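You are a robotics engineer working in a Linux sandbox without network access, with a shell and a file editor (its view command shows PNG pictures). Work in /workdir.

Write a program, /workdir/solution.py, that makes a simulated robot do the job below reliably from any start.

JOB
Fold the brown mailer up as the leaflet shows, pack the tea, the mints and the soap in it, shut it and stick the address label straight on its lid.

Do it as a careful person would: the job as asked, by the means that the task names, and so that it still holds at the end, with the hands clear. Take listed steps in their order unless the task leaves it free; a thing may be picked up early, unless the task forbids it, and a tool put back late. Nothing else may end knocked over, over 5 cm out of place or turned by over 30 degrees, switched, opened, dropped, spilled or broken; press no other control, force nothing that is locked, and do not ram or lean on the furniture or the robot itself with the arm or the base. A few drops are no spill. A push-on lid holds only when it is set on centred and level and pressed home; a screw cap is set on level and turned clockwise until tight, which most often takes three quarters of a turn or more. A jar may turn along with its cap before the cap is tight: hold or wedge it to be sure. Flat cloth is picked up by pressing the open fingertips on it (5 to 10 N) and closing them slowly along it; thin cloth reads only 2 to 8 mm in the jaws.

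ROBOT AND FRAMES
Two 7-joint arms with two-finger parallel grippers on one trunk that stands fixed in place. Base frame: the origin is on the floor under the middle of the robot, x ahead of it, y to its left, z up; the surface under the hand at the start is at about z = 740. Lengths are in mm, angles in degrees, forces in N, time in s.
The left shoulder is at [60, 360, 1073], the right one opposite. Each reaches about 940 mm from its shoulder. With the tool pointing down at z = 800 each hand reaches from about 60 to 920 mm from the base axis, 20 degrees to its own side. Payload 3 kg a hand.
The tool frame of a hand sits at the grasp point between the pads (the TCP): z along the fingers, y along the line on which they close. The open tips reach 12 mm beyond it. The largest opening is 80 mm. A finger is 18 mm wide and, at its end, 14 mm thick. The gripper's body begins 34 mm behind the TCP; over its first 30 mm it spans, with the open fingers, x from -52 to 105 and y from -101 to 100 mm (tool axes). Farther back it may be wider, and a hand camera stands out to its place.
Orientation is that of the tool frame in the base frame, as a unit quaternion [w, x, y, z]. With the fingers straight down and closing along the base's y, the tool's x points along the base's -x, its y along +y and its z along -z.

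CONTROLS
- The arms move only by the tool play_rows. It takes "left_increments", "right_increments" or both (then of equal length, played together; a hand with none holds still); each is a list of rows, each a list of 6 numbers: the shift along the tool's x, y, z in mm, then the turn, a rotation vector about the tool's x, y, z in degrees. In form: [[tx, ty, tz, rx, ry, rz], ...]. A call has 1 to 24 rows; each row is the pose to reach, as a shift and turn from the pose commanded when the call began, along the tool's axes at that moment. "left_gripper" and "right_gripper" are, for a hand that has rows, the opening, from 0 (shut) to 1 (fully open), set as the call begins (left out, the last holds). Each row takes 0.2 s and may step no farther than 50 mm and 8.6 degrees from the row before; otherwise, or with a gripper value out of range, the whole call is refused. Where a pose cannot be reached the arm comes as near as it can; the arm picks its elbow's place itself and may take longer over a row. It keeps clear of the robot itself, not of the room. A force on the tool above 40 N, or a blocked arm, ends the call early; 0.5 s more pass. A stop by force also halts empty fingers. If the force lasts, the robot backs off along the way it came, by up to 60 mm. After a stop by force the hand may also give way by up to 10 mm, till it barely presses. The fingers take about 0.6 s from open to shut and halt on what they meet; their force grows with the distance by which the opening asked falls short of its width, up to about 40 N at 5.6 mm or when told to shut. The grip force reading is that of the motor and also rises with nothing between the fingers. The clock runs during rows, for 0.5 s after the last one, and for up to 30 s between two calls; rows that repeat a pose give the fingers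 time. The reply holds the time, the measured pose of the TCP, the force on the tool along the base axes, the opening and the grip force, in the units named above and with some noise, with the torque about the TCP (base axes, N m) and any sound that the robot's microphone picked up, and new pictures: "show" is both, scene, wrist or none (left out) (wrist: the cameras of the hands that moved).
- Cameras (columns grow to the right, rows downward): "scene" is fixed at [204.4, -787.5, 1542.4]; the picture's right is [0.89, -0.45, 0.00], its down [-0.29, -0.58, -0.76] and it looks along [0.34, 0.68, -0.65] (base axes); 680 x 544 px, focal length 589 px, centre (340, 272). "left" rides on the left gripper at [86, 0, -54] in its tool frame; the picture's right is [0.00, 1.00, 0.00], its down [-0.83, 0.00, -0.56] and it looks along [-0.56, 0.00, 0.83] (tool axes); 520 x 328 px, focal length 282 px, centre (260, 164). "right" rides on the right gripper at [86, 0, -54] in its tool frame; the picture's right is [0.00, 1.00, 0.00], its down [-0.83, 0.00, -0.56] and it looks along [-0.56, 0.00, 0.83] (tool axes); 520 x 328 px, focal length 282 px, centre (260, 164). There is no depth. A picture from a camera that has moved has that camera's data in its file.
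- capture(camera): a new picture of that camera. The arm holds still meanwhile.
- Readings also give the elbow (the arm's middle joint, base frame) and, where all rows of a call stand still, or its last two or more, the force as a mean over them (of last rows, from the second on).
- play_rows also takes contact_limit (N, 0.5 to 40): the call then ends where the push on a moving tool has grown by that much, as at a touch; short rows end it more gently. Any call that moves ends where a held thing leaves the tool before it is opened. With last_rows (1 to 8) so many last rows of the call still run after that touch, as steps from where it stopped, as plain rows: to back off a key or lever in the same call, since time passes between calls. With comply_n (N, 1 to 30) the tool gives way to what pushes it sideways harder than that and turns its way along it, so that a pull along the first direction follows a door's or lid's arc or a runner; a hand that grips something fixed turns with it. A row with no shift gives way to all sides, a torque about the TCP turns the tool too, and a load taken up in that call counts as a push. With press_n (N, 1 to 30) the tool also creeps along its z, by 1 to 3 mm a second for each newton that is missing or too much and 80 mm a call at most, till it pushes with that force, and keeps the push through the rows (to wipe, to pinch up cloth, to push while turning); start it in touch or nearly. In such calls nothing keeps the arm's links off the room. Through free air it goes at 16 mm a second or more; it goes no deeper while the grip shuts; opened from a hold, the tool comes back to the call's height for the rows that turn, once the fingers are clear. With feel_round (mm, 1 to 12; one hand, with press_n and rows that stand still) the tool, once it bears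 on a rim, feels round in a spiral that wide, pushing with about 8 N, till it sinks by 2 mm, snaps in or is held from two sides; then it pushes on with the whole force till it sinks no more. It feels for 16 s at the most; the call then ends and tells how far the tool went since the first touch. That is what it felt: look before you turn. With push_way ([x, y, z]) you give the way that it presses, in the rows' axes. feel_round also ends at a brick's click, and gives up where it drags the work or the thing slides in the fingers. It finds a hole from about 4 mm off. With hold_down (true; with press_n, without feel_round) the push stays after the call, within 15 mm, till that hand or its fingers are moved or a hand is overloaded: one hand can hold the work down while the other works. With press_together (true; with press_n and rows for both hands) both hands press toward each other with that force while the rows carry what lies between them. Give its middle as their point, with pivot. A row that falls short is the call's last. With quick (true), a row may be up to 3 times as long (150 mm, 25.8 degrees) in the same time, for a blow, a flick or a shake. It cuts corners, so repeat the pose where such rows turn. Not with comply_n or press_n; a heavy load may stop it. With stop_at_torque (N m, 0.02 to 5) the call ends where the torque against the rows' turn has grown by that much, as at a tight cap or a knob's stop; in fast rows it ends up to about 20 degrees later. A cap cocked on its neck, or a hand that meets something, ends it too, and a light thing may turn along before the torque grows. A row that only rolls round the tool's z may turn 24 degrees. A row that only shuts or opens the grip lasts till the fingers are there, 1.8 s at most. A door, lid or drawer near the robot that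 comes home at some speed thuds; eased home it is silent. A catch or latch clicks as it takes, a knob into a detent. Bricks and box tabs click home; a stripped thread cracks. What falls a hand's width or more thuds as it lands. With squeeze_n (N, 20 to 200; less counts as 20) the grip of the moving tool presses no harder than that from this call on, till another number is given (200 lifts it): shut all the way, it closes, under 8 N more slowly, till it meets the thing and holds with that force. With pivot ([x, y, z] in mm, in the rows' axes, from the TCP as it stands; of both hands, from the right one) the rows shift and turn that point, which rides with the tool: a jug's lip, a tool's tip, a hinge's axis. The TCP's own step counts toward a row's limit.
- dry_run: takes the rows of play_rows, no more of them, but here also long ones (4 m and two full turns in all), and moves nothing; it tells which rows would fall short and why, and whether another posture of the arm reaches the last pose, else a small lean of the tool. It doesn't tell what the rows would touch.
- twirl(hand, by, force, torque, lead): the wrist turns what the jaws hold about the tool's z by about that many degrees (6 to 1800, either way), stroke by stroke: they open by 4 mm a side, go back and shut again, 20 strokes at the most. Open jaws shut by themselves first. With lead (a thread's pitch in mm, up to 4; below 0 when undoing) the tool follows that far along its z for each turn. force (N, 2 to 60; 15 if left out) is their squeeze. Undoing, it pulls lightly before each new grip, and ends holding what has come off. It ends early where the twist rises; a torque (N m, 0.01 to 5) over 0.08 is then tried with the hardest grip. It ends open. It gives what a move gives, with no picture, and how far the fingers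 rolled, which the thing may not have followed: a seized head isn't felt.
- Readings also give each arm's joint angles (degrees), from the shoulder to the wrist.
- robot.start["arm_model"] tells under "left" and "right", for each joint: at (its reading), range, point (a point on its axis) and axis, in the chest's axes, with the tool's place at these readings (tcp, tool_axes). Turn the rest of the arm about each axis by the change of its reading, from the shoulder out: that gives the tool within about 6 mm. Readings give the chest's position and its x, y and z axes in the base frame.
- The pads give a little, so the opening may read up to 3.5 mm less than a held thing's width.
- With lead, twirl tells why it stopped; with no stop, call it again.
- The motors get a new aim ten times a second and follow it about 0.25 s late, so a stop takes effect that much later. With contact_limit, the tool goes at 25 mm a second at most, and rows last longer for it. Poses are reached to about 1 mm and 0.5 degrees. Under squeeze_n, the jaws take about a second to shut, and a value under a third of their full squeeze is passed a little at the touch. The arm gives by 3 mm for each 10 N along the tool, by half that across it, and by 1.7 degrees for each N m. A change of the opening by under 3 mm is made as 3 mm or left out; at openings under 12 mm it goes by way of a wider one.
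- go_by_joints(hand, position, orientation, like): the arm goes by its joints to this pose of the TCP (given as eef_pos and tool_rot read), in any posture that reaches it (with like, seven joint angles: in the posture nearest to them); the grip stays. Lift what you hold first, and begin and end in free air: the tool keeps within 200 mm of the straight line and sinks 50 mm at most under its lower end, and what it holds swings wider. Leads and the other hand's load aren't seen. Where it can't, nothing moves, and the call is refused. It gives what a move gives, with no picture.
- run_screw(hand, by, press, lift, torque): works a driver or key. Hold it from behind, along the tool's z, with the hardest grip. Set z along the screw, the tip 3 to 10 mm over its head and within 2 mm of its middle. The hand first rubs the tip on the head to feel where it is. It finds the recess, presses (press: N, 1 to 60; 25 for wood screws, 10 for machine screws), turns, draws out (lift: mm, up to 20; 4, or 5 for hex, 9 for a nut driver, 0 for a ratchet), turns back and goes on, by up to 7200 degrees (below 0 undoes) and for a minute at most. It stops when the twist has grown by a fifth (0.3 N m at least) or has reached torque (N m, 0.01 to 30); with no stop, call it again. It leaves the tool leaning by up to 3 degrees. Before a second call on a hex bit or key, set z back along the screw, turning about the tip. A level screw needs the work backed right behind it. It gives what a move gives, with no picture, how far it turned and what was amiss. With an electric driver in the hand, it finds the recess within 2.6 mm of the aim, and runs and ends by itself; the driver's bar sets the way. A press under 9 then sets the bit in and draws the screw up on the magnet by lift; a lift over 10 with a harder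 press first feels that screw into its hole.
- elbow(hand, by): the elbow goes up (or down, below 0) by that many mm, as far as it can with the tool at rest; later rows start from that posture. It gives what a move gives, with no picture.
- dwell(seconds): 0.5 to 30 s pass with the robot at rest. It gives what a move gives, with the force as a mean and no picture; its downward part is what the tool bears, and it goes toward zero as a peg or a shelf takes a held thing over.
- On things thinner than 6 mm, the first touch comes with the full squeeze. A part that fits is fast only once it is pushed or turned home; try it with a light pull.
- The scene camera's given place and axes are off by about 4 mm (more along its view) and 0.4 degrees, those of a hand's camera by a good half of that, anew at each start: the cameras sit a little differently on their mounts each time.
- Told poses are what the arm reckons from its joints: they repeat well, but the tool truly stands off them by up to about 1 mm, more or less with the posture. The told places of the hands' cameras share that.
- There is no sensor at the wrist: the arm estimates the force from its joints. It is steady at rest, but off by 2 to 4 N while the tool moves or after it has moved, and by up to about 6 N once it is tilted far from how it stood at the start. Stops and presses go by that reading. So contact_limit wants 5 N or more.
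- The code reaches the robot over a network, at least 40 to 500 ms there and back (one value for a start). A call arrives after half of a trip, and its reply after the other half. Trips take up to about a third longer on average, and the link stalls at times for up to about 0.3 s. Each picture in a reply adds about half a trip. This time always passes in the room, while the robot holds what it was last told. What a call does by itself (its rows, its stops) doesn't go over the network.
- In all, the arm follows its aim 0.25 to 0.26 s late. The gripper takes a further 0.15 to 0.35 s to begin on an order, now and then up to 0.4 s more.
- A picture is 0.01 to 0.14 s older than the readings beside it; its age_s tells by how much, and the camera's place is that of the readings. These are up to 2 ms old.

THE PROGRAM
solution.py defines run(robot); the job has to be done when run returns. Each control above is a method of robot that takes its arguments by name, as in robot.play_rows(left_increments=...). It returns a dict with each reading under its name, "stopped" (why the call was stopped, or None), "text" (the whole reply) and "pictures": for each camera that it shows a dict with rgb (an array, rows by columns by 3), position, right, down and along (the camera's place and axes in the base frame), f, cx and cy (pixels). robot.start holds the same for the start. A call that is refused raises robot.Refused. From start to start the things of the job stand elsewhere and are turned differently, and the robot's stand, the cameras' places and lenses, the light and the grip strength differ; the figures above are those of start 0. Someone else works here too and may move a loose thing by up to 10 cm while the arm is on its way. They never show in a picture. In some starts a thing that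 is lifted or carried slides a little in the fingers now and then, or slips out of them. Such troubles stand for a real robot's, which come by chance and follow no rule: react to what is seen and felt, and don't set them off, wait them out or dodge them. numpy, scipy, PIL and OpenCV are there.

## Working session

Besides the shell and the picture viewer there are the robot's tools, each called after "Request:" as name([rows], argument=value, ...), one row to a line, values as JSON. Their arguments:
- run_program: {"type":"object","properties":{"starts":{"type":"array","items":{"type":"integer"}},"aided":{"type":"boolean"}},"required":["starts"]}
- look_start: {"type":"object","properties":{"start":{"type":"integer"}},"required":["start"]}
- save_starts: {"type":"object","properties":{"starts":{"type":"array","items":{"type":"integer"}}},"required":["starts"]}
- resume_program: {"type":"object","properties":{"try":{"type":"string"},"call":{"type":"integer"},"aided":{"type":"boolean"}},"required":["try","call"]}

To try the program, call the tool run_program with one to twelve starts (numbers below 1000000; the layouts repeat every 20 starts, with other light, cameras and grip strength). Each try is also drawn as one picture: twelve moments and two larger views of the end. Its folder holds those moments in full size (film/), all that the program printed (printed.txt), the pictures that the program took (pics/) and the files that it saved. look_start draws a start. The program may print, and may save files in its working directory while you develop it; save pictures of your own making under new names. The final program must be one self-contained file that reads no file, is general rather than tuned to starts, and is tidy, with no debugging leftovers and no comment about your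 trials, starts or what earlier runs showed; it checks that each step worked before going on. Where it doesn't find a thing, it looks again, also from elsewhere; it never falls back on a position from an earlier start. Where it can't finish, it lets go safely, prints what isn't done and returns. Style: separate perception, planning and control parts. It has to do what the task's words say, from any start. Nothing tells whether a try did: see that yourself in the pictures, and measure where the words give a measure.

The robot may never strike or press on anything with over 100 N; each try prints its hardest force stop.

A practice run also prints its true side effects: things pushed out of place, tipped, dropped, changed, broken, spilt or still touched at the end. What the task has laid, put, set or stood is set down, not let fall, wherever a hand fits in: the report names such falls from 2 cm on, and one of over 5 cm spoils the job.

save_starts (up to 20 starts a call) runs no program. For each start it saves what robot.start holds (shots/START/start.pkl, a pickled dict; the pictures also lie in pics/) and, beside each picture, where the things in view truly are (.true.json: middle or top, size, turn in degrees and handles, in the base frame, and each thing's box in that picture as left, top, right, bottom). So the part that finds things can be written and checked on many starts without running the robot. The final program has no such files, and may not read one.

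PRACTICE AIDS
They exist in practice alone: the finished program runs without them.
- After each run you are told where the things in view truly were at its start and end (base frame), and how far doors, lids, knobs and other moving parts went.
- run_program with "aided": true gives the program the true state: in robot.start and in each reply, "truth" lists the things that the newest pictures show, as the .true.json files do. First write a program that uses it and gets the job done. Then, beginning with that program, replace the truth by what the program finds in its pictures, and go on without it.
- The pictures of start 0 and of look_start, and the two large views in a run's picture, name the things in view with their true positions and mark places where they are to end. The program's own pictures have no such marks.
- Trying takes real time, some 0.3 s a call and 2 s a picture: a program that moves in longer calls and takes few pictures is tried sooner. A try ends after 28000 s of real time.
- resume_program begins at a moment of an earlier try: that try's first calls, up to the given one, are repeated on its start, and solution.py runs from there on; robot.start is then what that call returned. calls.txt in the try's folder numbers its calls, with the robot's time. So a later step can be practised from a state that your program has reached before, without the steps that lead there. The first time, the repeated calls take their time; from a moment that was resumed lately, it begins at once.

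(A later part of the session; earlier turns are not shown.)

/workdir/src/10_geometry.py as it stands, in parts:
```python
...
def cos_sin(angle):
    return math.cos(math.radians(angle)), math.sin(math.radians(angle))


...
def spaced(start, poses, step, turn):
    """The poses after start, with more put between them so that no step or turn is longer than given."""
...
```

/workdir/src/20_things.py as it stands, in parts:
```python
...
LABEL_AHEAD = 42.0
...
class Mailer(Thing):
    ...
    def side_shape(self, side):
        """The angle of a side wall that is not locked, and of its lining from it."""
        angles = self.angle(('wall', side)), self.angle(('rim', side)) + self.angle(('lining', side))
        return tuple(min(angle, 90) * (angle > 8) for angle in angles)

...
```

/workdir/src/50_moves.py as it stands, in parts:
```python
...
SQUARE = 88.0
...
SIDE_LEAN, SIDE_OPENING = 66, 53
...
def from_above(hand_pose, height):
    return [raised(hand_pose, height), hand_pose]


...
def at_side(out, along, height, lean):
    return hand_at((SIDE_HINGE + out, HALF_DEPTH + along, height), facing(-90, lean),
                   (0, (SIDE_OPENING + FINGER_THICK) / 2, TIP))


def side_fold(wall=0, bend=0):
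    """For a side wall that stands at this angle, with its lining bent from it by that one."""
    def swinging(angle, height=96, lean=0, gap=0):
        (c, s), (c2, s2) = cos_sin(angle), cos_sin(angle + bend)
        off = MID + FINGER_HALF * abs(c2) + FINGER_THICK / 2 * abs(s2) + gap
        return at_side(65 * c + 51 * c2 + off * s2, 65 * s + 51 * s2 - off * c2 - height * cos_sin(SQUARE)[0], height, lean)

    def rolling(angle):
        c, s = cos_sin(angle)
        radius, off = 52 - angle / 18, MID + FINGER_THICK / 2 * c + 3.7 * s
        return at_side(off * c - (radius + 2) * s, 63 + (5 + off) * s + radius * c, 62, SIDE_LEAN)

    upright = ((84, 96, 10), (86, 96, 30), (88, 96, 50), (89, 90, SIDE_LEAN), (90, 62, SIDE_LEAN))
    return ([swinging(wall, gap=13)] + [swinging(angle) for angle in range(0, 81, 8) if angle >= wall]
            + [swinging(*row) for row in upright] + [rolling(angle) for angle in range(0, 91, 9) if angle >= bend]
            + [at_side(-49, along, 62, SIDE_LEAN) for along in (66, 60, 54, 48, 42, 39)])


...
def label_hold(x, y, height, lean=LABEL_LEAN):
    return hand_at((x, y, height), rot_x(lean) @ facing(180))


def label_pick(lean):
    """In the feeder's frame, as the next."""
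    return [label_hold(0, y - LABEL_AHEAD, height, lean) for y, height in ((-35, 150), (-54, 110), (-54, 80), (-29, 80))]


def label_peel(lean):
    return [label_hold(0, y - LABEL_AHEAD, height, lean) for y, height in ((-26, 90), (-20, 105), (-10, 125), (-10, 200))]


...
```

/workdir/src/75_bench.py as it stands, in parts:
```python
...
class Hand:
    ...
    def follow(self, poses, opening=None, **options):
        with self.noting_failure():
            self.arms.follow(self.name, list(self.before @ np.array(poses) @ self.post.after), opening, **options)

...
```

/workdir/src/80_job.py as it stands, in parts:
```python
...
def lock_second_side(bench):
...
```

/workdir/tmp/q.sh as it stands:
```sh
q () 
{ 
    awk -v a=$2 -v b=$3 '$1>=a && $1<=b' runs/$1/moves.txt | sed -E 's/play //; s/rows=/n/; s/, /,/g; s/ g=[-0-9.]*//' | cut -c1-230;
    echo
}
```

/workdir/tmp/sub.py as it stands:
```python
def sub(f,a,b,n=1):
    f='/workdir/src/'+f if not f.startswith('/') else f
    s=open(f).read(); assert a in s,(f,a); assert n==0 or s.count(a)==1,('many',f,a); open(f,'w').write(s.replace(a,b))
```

```bash
cd /workdir && . tmp/q.sh; q 074_start31 228 262 | cut -c1-200; sed -n 28,40p runs/074_start31/log.txt | cut -c1-250
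```

```text
228 r n3 p=[514.2,27.7,807.1] F=[2.5,5.0,2.6] w=13.6 oF=[1.4,2.8,24.1] q=[26,60,1,73,42,100,33] | riw=92.1 rwt=77.8
229 r n3 p=[514.0,26.8,807.1] F=[2.8,3.9,2.8] w=11.2 oF=[1.7,2.9,23.9] q=[25,59,1,76,44,98,33] | row=89.4 riw=101.0 rwt=72.4
230 r n3 p=[513.8,26.4,807.1] F=[2.4,2.5,3.6] w=10.7 oF=[1.4,3.0,23.9] q=[25,58,1,77,45,97,33] | row=89.7 riw=106.2 rwt=69.8
231 r n2 p=[514.1,26.5,807.1] F=[5.0,3.6,3.0] w=10.1 oF=[1.5,2.7,23.8] q=[25,59,1,74,43,99,33] | 
232 r n2 p=[514.4,26.7,807.2] F=[4.6,0.9,2.5] w=9.5 oF=[0.8,3.0,24.0] q=[26,61,1,72,41,101,33] | rbe=90.0 row=90.3 riw=109.7 rwt=68.9 rfe=90.0
233 r n2 p=[514.5,26.6,807.1] F=[1.9,-0.8,4.5] w=9.8 oF=[1.6,2.0,24.4] q=[26,62,1,68,39,104,33] | riw=104.1 rwt=76.1
234 r n2 p=[514.3,26.7,807.1] F=[1.9,3.2,3.2] w=10.6 oF=[1.6,2.3,23.8] q=[26,64,1,65,38,106,33] | riw=100.5 rwt=79.8
235 r n2 p=[515.5,32.8,806.6] F=[-0.6,-2.2,1.1] w=23.6 oF=[2.3,2.5,23.9] q=[26,61,2,71,41,101,34] | rbe=89.5 row=89.7 riw=99.5 rfe=89.6
236 r n7 p=[562.9,15.8,899.1] F=[-1.4,1.0,1.2] w=23.5 oF=[2.6,2.1,23.6] q=[22,60,2,60,41,112,40] | 
237 l n2 p=[524.4,152.2,962.5] F=[2.5,2.9,-0.7] w=43.7 oF=[-1.2,-1.4,1.2] q=[-68,31,88,137,-17,40,-80] | l=0.2
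238 go_b l n0 p=[545.1,210.3,936.6] F=[-1.0,0.8,-1.8] w=43.7 oF=[0.0,-0.9,0.2] q=[-49,13,67,134,-18,44,-88] | 
239 go_b l n0 p=[579.0,258.6,1031.0] F=[-0.7,2.1,-0.9] w=43.7 oF=[0.7,-0.2,0.0] q=[-31,-4,46,130,-22,49,-94] | 
240 go_b l n0 p=[488.3,382.4,1127.9] F=[0.7,2.7,-2.7] w=43.7 oF=[-0.9,-0.8,0.5] q=[-2,-23,-1,134,0,69,-92] | 
241 go_b r n0 p=[593.2,-189.2,1045.5] F=[-0.2,1.7,-0.6] w=23.5 oF=[2.3,2.6,-1.3] q=[11,18,-1,97,21,90,-27] | 
242 go_b r n0 p=[487.7,-382.4,1128.1] F=[1.6,0.2,-1.6] w=23.5 oF=[1.0,3.0,-0.6] q=[-2,-23,-1,134,0,69,-93] | 
245 go_b r n0 p=[499.4,35.8,966.6] F=[2.7,1.2,-0.2] w=23.5 oF=[1.7,3.2,-0.6] q=[32,14,10,116,-4,50,-26] | 
246 r n3 p=[500.0,36.2,902.7] F=[1.5,0.2,0.1] w=79.9 oF=[1.7,2.8,-0.6] q=[32,20,10,118,-5,42,-24] | 
248 r n3 p=[499.5,35.5,876.1] F=[2.7,-0.2,2.3] w=80.0 oF=[1.3,2.5,-0.6] q=[32,23,10,118,-6,39,-24] | bw=88.0
249 r n3 p=[499.6,35.5,876.2] F=[2.8,0.3,1.4] w=80.0 oF=[1.3,2.6,-0.6] q=[32,23,10,118,-6,39,-24] | 
250 r n3 p=[499.7,35.3,936.4] F=[1.4,0.5,-0.7] w=79.9 oF=[1.2,2.4,-0.6] q=[32,17,11,117,-4,46,-25] | 
251 r n2 p=[500.5,35.7,969.3] F=[2.0,1.3,0.0] w=79.9 oF=[1.5,2.3,-0.3] q=[31,14,11,116,-4,50,-26] | 
252 go_b r n0 p=[487.4,-382.2,1128.4] F=[1.6,0.0,-0.7] w=79.9 oF=[0.3,1.3,-2.5] q=[-2,-23,-1,134,0,69,-92] | 
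255 go_b r n0 p=[500.0,36.5,967.2] F=[0.1,-0.4,-0.8] w=79.9 oF=[-0.1,1.0,-3.0] q=[11,17,33,116,-12,51,-20] | 
256 r n3 p=[499.8,36.1,901.3] F=[1.4,-0.4,0.6] w=79.9 oF=[-0.2,1.0,-2.8] q=[13,23,30,118,-17,43,-17] | 
258 r n3 p=[499.2,36.0,856.8] F=[1.2,1.0,0.8] w=79.9 oF=[0.3,1.2,-2.4] q=[15,28,27,118,-20,38,-15] | bw=88.3
259 r n4 p=[499.8,36.1,857.3] F=[1.4,0.2,0.5] w=68.2 oF=[0.2,1.5,-3.0] q=[15,28,27,118,-20,38,-15] | mailer@503,137,803,-110 rbe=90.0 row=90.4 riw=91.7 rwt=88.6 rfe=90.0
260 r n12 p=[396.5,17.3,857.2] F=[1.6,2.1,0.1] w=68.2 oF=[0.1,1.4,-2.3] q=[16,17,31,136,-17,30,-10] | mailer@400,118,803,-110
261 r n4 p=[396.6,17.4,857.2] F=[1.6,2.2,0.0] w=80.0 oF=[0.0,1.4,-2.2] q=[16,17,31,136,-17,30,-10] | rbe=89.5 row=89.6 riw=91.4 rwt=88.0 rfe=89.5
262 r n5 p=[396.0,16.8,967.5] F=[1.4,1.0,-3.2] w=80.0 oF=[1.0,1.4,-2.5] q=[12,1,37,134,-1,45,-21] | 

  #216 square 0.98 0.9 87.7 [ 442.4  158.6 -109.9] back err [ 1.  -0.5 -0. ] yaw 0.1 fw=91/89.4 bw=88/87.7 row=0/?
   #222 play_rows stopped in row 2 (right hand): the held thing left the tool; the commanded pose is now the measured one
   #234 play_rows heard: click, click
  #244 look [ 443.2  158.4 -109.9] back err [ 3.  -1.6  0. ] yaw 0.1 
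== lock_second_side #244 t=478 real=722
  slide #244 right merit 25 [ 443.2  158.4 -109.9] -> [ 340.  140. -110.]
   #248 play_rows stopped in row 3 (right hand): the force on the tool passed its limit at 46 N (the readings are from after the stop); the commanded pose is now the me
PRINT lock the second side wall: stopped in row 3 (right hand): the force on the tool passed its limit at 46 N (the readings are from after the stop); the commanded pose is now the measured one
  #254 look [ 443.2  158.8 -109.9] back err [ 3.  -1.2  0. ] yaw 0.1 
== lock_second_side #254 t=504 real=767
  slide #254 right merit 25 [ 443.2  158.8 -109.9] -> [ 340.  140. -110.]
  #265 look [ 344.   137.4 -109.8] back err [ 1.9 -1.5  0. ] yaw 0.2 
  plan -1 rl [ 344.   137.4 -109.8] merit 18
```

```bash
cd /workdir/tmp && python - <<'E'
from sub import sub
f='../src/50_moves.py'
sub(f,"def swinging(angle, height=96, lean=0, gap=0):","def swinging(angle, height=96, lean=0, radius=51, gap=0):")
sub(f,"""        return at_side(65 * c + 51 * c2 + off * s2, 65 * s + 51 * s2 - off * c2 - height * cos_sin(SQUARE)[0], height, lean)
""","""        along = 65 * s + radius * s2 - off * c2 - height * cos_sin(SQUARE)[0]
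        return at_side(65 * c + radius * c2 + off * s2, along, height, lean)
""")
sub(f,"""    upright = ((84, 96, 10), (86, 96, 30), (88, 96, 50), (89, 90, SIDE_LEAN), (90, 62, SIDE_LEAN))
""","""    # While the hand leans over, only the finger's slim end may overlap the lining's corner.
    upright = ((84, 99, 10, 53), (86, 103, 30, 56), (88, 103, 50, 56), (89, 97, SIDE_LEAN, 55), (90, 80, SIDE_LEAN, 54),
               (90, 62, SIDE_LEAN, 52))
""")
E
cd /workdir; cat > tmp/x1.py <<'E'
def lock_side(bench, side, holder, worker):
    fold = side_fold(*bench.mailer.side_shape(side))
    worker.follow(from_above(fold[0], 30), SIDE_OPENING)
    rows=spaced(fold[0],fold,20,8)
    worker.follow(rows[:12], step=21,turn=8.1)
    for r in rows[12:]:
        worker.follow([r],step=21,turn=8.1)
    raise SystemExit
def experiment(b):
    try: lock_second_side(b)
    except SystemExit: pass
E
./dv 074_start27 233 x=tmp/x1.py
```

```text
(no output)
```

Request:
resume_program(try="074_start27", call=233, aided=true)

```text
start 27: the program ran to its end; ended at 576 s after 57 calls; force stops 0; side effects: wo box front is still touched; wo box right inner is still touched; picture: runs/076_start27/film.png
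truly, at the start (base frame, mm): brown mailer middle [577.0, -140.0, 741.0], turned -2.0 degrees; tea middle [679.0, 250.0, 750.0], turned 70.0 degrees; brown mailer inside top [577.0, -136.0, 743.0], turned -2.0 degrees; mints middle [443.0, 245.0, 749.0], turned -30.0 degrees; soap middle [630.0, 344.0, 750.0], turned -92.0 degrees; address label middle [530.0, -432.0, 815.0], turned -109.0 degrees; brown mailer tuck flap middle [588.0, 135.0, 741.0], turned to -0.0 degrees (shut 90.0, open 0.0); brown mailer front wall middle [573.0, -234.0, 741.0], turned to 0.0 degrees (shut 90.0, open 0.0); brown mailer left front ear middle [446.0, -227.0, 741.0], turned to -0.0 degrees (shut 90.0, open 0.0); label feeder middle [569.0, -445.0, 777.0], turned -109.0 degrees; brown mailer lid middle [585.0, 46.0, 741.0], turned to -0.0 degrees (shut 90.0, open 0.0); brown mailer left lid wing middle [469.0, 52.0, 741.0], turned to 0.0 degrees (shut 90.0, open 0.0); brown mailer left outer wall middle [441.0, -134.0, 741.0], turned to -0.0 degrees (shut 90.0, open 0.0); brown mailer right front ear middle [701.0, -238.0, 741.0], turned to -0.0 degrees (shut 90.0, open 0.0); brown mailer left wall top middle [405.0, -133.0, 741.0], turned to -0.0 degrees (shut 90.0, open 0.0); brown mailer right lid wing middle [701.0, 42.0, 741.0], turned to 0.0 degrees (shut 90.0, open 0.0)
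truly, at the end (base frame, mm): brown mailer middle [519.0, -100.0, 803.0], turned 90.0 degrees; tea middle [679.0, 250.0, 750.0], turned 70.0 degrees; brown mailer inside top [517.0, -100.0, 799.0], turned 90.0 degrees; soap middle [630.0, 344.0, 750.0], turned -92.0 degrees; address label middle [530.0, -432.0, 815.0], turned -109.0 degrees; brown mailer right wall top middle [454.0, -1.0, 806.0], turned to 99.6 degrees (shut 90.0, open 0.0); brown mailer right inner wall middle [475.0, -29.0, 805.0], turned to 28.9 degrees (shut 90.0, open 0.0); brown mailer right outer wall middle [486.0, 3.0, 805.0], turned to 90.3 degrees (shut 90.0, open 0.0); brown mailer right front ear middle [489.0, 0.0, 838.0], turned to 89.9 degrees (shut 90.0, open 0.0); brown mailer front wall middle [489.0, -100.0, 865.0], turned to 91.2 degrees (shut 90.0, open 0.0); brown mailer left front ear middle [490.0, -200.0, 838.0], turned to 89.6 degrees (shut 90.0, open 0.0); brown mailer left inner wall middle [486.0, -196.0, 805.0], turned to 91.1 degrees (shut 90.0, open 0.0); brown mailer left outer wall middle [486.0, -203.0, 804.0], turned to 89.6 degrees (shut 90.0, open 0.0); brown mailer right lid wing middle [389.0, 16.0, 746.0], turned to 0.1 degrees (shut 90.0, open 0.0); brown mailer left wall top middle [454.0, -200.0, 806.0], turned to 88.3 degrees (shut 90.0, open 0.0); brown mailer back wall middle [483.0, -100.0, 742.0], turned to 88.8 degrees (shut 90.0, open 0.0)
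truly, parts that move: brown mailer tuck flap turns from 90 (shut) to 0 (open) degrees: -0 at the start, -0 to -0 on the way, 0 at the end; brown mailer front wall turns from 90 (shut) to 0 (open) degrees: 0 at the start, 0 to 91.2 on the way, 91.2 at the end; brown mailer left front ear turns from 90 (shut) to 0 (open) degrees: -0 at the start, -0 to 89.6 on the way, 89.6 at the end; brown mailer lid turns from 90 (shut) to 0 (open) degrees: -0 at the start, -0 to 0.2 on the way, 0.2 at the end; brown mailer left lid wing turns from 90 (shut) to 0 (open) degrees: 0 at the start, 0 to 0.2 on the way, 0.2 at the end; brown mailer left outer wall turns from 90 (shut) to 0 (open) degrees: -0 at the start, -0 to 90 on the way, 89.6 at the end; brown mailer right front ear turns from 90 (shut) to 0 (open) degrees: -0 at the start, -0 to 90.2 on the way, 89.9 at the end; brown mailer left wall top turns from 90 (shut) to 0 (open) degrees: -0 at the start, -0 to 89.3 on the way, 88.3 at the end
```

```bash
cd /workdir && . tmp/q.sh; q 076_start27 257 330 | sed -E 's/q=\[[^]]*\]//'
```

```text
257 l n3 p=[542.3,153.9,848.2] F=[1.0,0.3,2.8] w=53.0 oF=[-3.6,-4.6,23.7]  | 
258 l n12 p=[407.8,67.1,848.3] F=[-0.8,1.5,1.9] w=52.8 oF=[-2.2,-3.5,21.8]  | row=78.6 riw=4.6 rwt=5.6
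259 l n1 p=[404.5,62.5,849.3] F=[0.2,1.2,2.6] w=52.9 oF=[-3.1,-3.2,20.4]  | row=80.7
260 l n1 p=[401.5,58.8,851.5] F=[-0.4,0.5,3.5] w=52.9 oF=[-3.1,-2.9,20.5]  | row=82.3 rwt=5.2
261 l n1 p=[399.1,57.6,852.1] F=[0.8,0.7,2.1] w=52.9 oF=[-2.4,-3.4,20.6]  | row=83.2 riw=4.3
262 l n1 p=[397.0,55.7,852.7] F=[-0.4,1.7,1.1] w=52.9 oF=[-2.8,-3.5,23.1]  | row=83.9 rwt=4.8
263 l n1 p=[394.2,54.0,853.6] F=[-0.6,0.7,0.9] w=52.9 oF=[-1.5,-3.4,20.6]  | row=84.5
264 l n1 p=[393.1,53.2,852.6] F=[0.6,0.5,0.1] w=52.9 oF=[-0.9,-4.0,21.8]  | row=85.0
265 l n1 p=[392.0,51.4,851.2] F=[2.4,-0.6,3.1] w=52.9 oF=[-1.0,-4.0,21.8]  | row=85.9 riw=4.0 rwt=4.5
266 l n1 p=[390.5,50.5,850.3] F=[0.3,2.0,0.6] w=52.9 oF=[-0.6,-3.6,21.3]  | 
267 l n1 p=[389.5,49.4,847.8] F=[1.6,1.9,0.2] w=52.9 oF=[-0.8,-3.8,22.4]  | row=86.3
268 l n1 p=[389.6,48.5,845.0] F=[-0.2,-0.2,1.4] w=52.9 oF=[-0.2,-2.8,21.5]  | 
269 l n1 p=[389.0,47.0,841.6] F=[-0.1,0.3,0.1] w=52.9 oF=[-1.0,-2.9,21.7]  | row=86.7
270 l n1 p=[388.9,45.7,824.2] F=[2.3,2.1,1.9] w=52.9 oF=[-2.3,-3.8,21.8]  | row=87.3 riw=4.3 rwt=4.8
271 l n1 p=[390.7,46.2,806.3] F=[1.2,2.0,0.9] w=52.9 oF=[-0.6,-3.1,22.6]  | 
272 l n1 p=[390.7,46.2,806.4] F=[1.0,2.0,0.9] w=52.9 oF=[-0.8,-3.2,22.6]  | 
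273 l n1 p=[389.9,38.1,807.1] F=[1.2,0.1,1.2] w=52.9 oF=[-1.1,-2.8,22.8]  | row=90.4
274 l n1 p=[390.6,29.5,806.5] F=[2.0,1.0,1.9] w=52.6 oF=[-2.5,-3.1,23.3]  | riw=8.3 rwt=10.0
275 l n1 p=[391.5,22.4,806.6] F=[2.2,2.4,2.9] w=52.4 oF=[-2.6,-3.0,23.5]  | riw=12.3 rwt=14.4
276 l n1 p=[393.7,14.9,806.4] F=[1.9,2.3,1.4] w=52.4 oF=[-2.2,-2.3,23.2]  | riw=13.1 rwt=22.1
277 l n1 p=[398.3,8.0,806.2] F=[3.4,4.1,0.0] w=52.4 oF=[-1.7,-3.1,23.1]  | rwt=31.0
278 l n1 p=[403.2,1.4,806.5] F=[1.4,2.8,0.9] w=52.5 oF=[-1.5,-3.2,23.3]  | riw=12.6 rwt=40.0
279 l n1 p=[409.2,-4.2,806.6] F=[1.6,3.1,1.3] w=52.5 oF=[-1.2,-3.2,22.9]  | riw=12.1 rwt=48.8
280 l n1 p=[416.8,-8.4,806.5] F=[-0.3,1.1,0.3] w=52.9 oF=[-0.4,-2.9,21.9]  | mailer@519,-100,803,90 rwt=57.4
281 l n1 p=[424.1,-10.8,806.4] F=[-0.2,2.4,-0.4] w=52.8 oF=[-0.1,-3.1,23.1]  | riw=12.5 rwt=65.0
282 l n1 p=[432.5,-12.0,806.3] F=[-0.5,0.7,-0.4] w=53.1 oF=[-0.3,-2.8,22.7]  | rwt=73.7
283 l n1 p=[439.6,-12.6,806.8] F=[-1.4,1.0,2.4] w=53.0 oF=[-1.3,-3.5,22.3]  | riw=11.3 rwt=83.2
284 l n1 p=[446.0,-12.5,807.2] F=[-0.8,0.9,1.5] w=53.1 oF=[-1.5,-3.4,21.6]  | rwt=91.8
285 l n1 p=[451.2,-12.5,806.8] F=[0.3,1.1,1.8] w=53.1 oF=[-1.5,-3.2,22.2]  | riw=11.0 rwt=98.7
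286 l n1 p=[457.7,-12.5,806.7] F=[-0.6,0.3,1.5] w=53.2 oF=[-1.2,-2.3,22.0]  | rfe=89.9 riw=18.6 rwt=99.6
287 l n1 p=[463.8,-11.4,806.3] F=[-0.3,-1.0,1.6] w=53.4 oF=[-1.5,-2.5,22.4]  | rbe=90.4 riw=26.5
288 l n1 p=[466.3,-11.7,806.5] F=[-1.2,1.2,1.7] w=53.2 oF=[-1.1,-2.4,21.4]  | riw=28.9
```

```bash
cd /workdir/tmp && python - <<'E'
from sub import sub
f='../src/50_moves.py'
sub(f,"""    return [label_hold(0, y - LABEL_AHEAD, height, lean) for y, height in ((-35, 150), (-54, 110), (-54, 80), (-29, 80))]""",
"""    return [label_hold(0, y - LABEL_AHEAD, height, lean) for y, height in ((-35, 150), (-54, 110), (-54, 80), (-30.5, 82))]""")
sub(f,"((-26, 90), (-20, 105)","((-27, 91), (-20, 105)")
E
cd /workdir; cat tmp/fkall.sh; ./dv; time tmp/fkall.sh 0 1 2 4 6 9 10 12 2>&1 | tail -40
```

```text
#!/bin/bash
# runs the offline dry run on all layouts with a frozen copy of solution.py
cd /workdir; mkdir -p tmp/fk/lib; cp solution.py tmp/fk/lib/solution.py
echo ${@:-$(seq 0 19)} | tr ' ' '\n' | PYTHONPATH=/workdir/tmp/fk/lib:$PYTHONPATH OMP_NUM_THREADS=1 xargs -P2 -I{} sh -c 'nice python dev/fake2.py {} > tmp/fk/{}.txt 2>&1'
real	5m4.010s
user	8m43.983s
sys	0m11.807s
```

```bash
cd /workdir; for i in 0 1 2 4 6 9 10 12; do echo "-- $i"; grep -h "PRINT\|GAP\|END\|Error" tmp/fk/$i.txt | cut -c1-160; done
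```

```text
-- 0
END #365 t=0 real=38
-- 1
END #388 t=0 real=35
-- 2
END #454 t=0 real=93
-- 4
END #374 t=0 real=41
-- 6
END #410 t=0 real=82
-- 9
END #394 t=0 real=84
-- 10
END #461 t=0 real=74
-- 12
END #461 t=0 real=90
```

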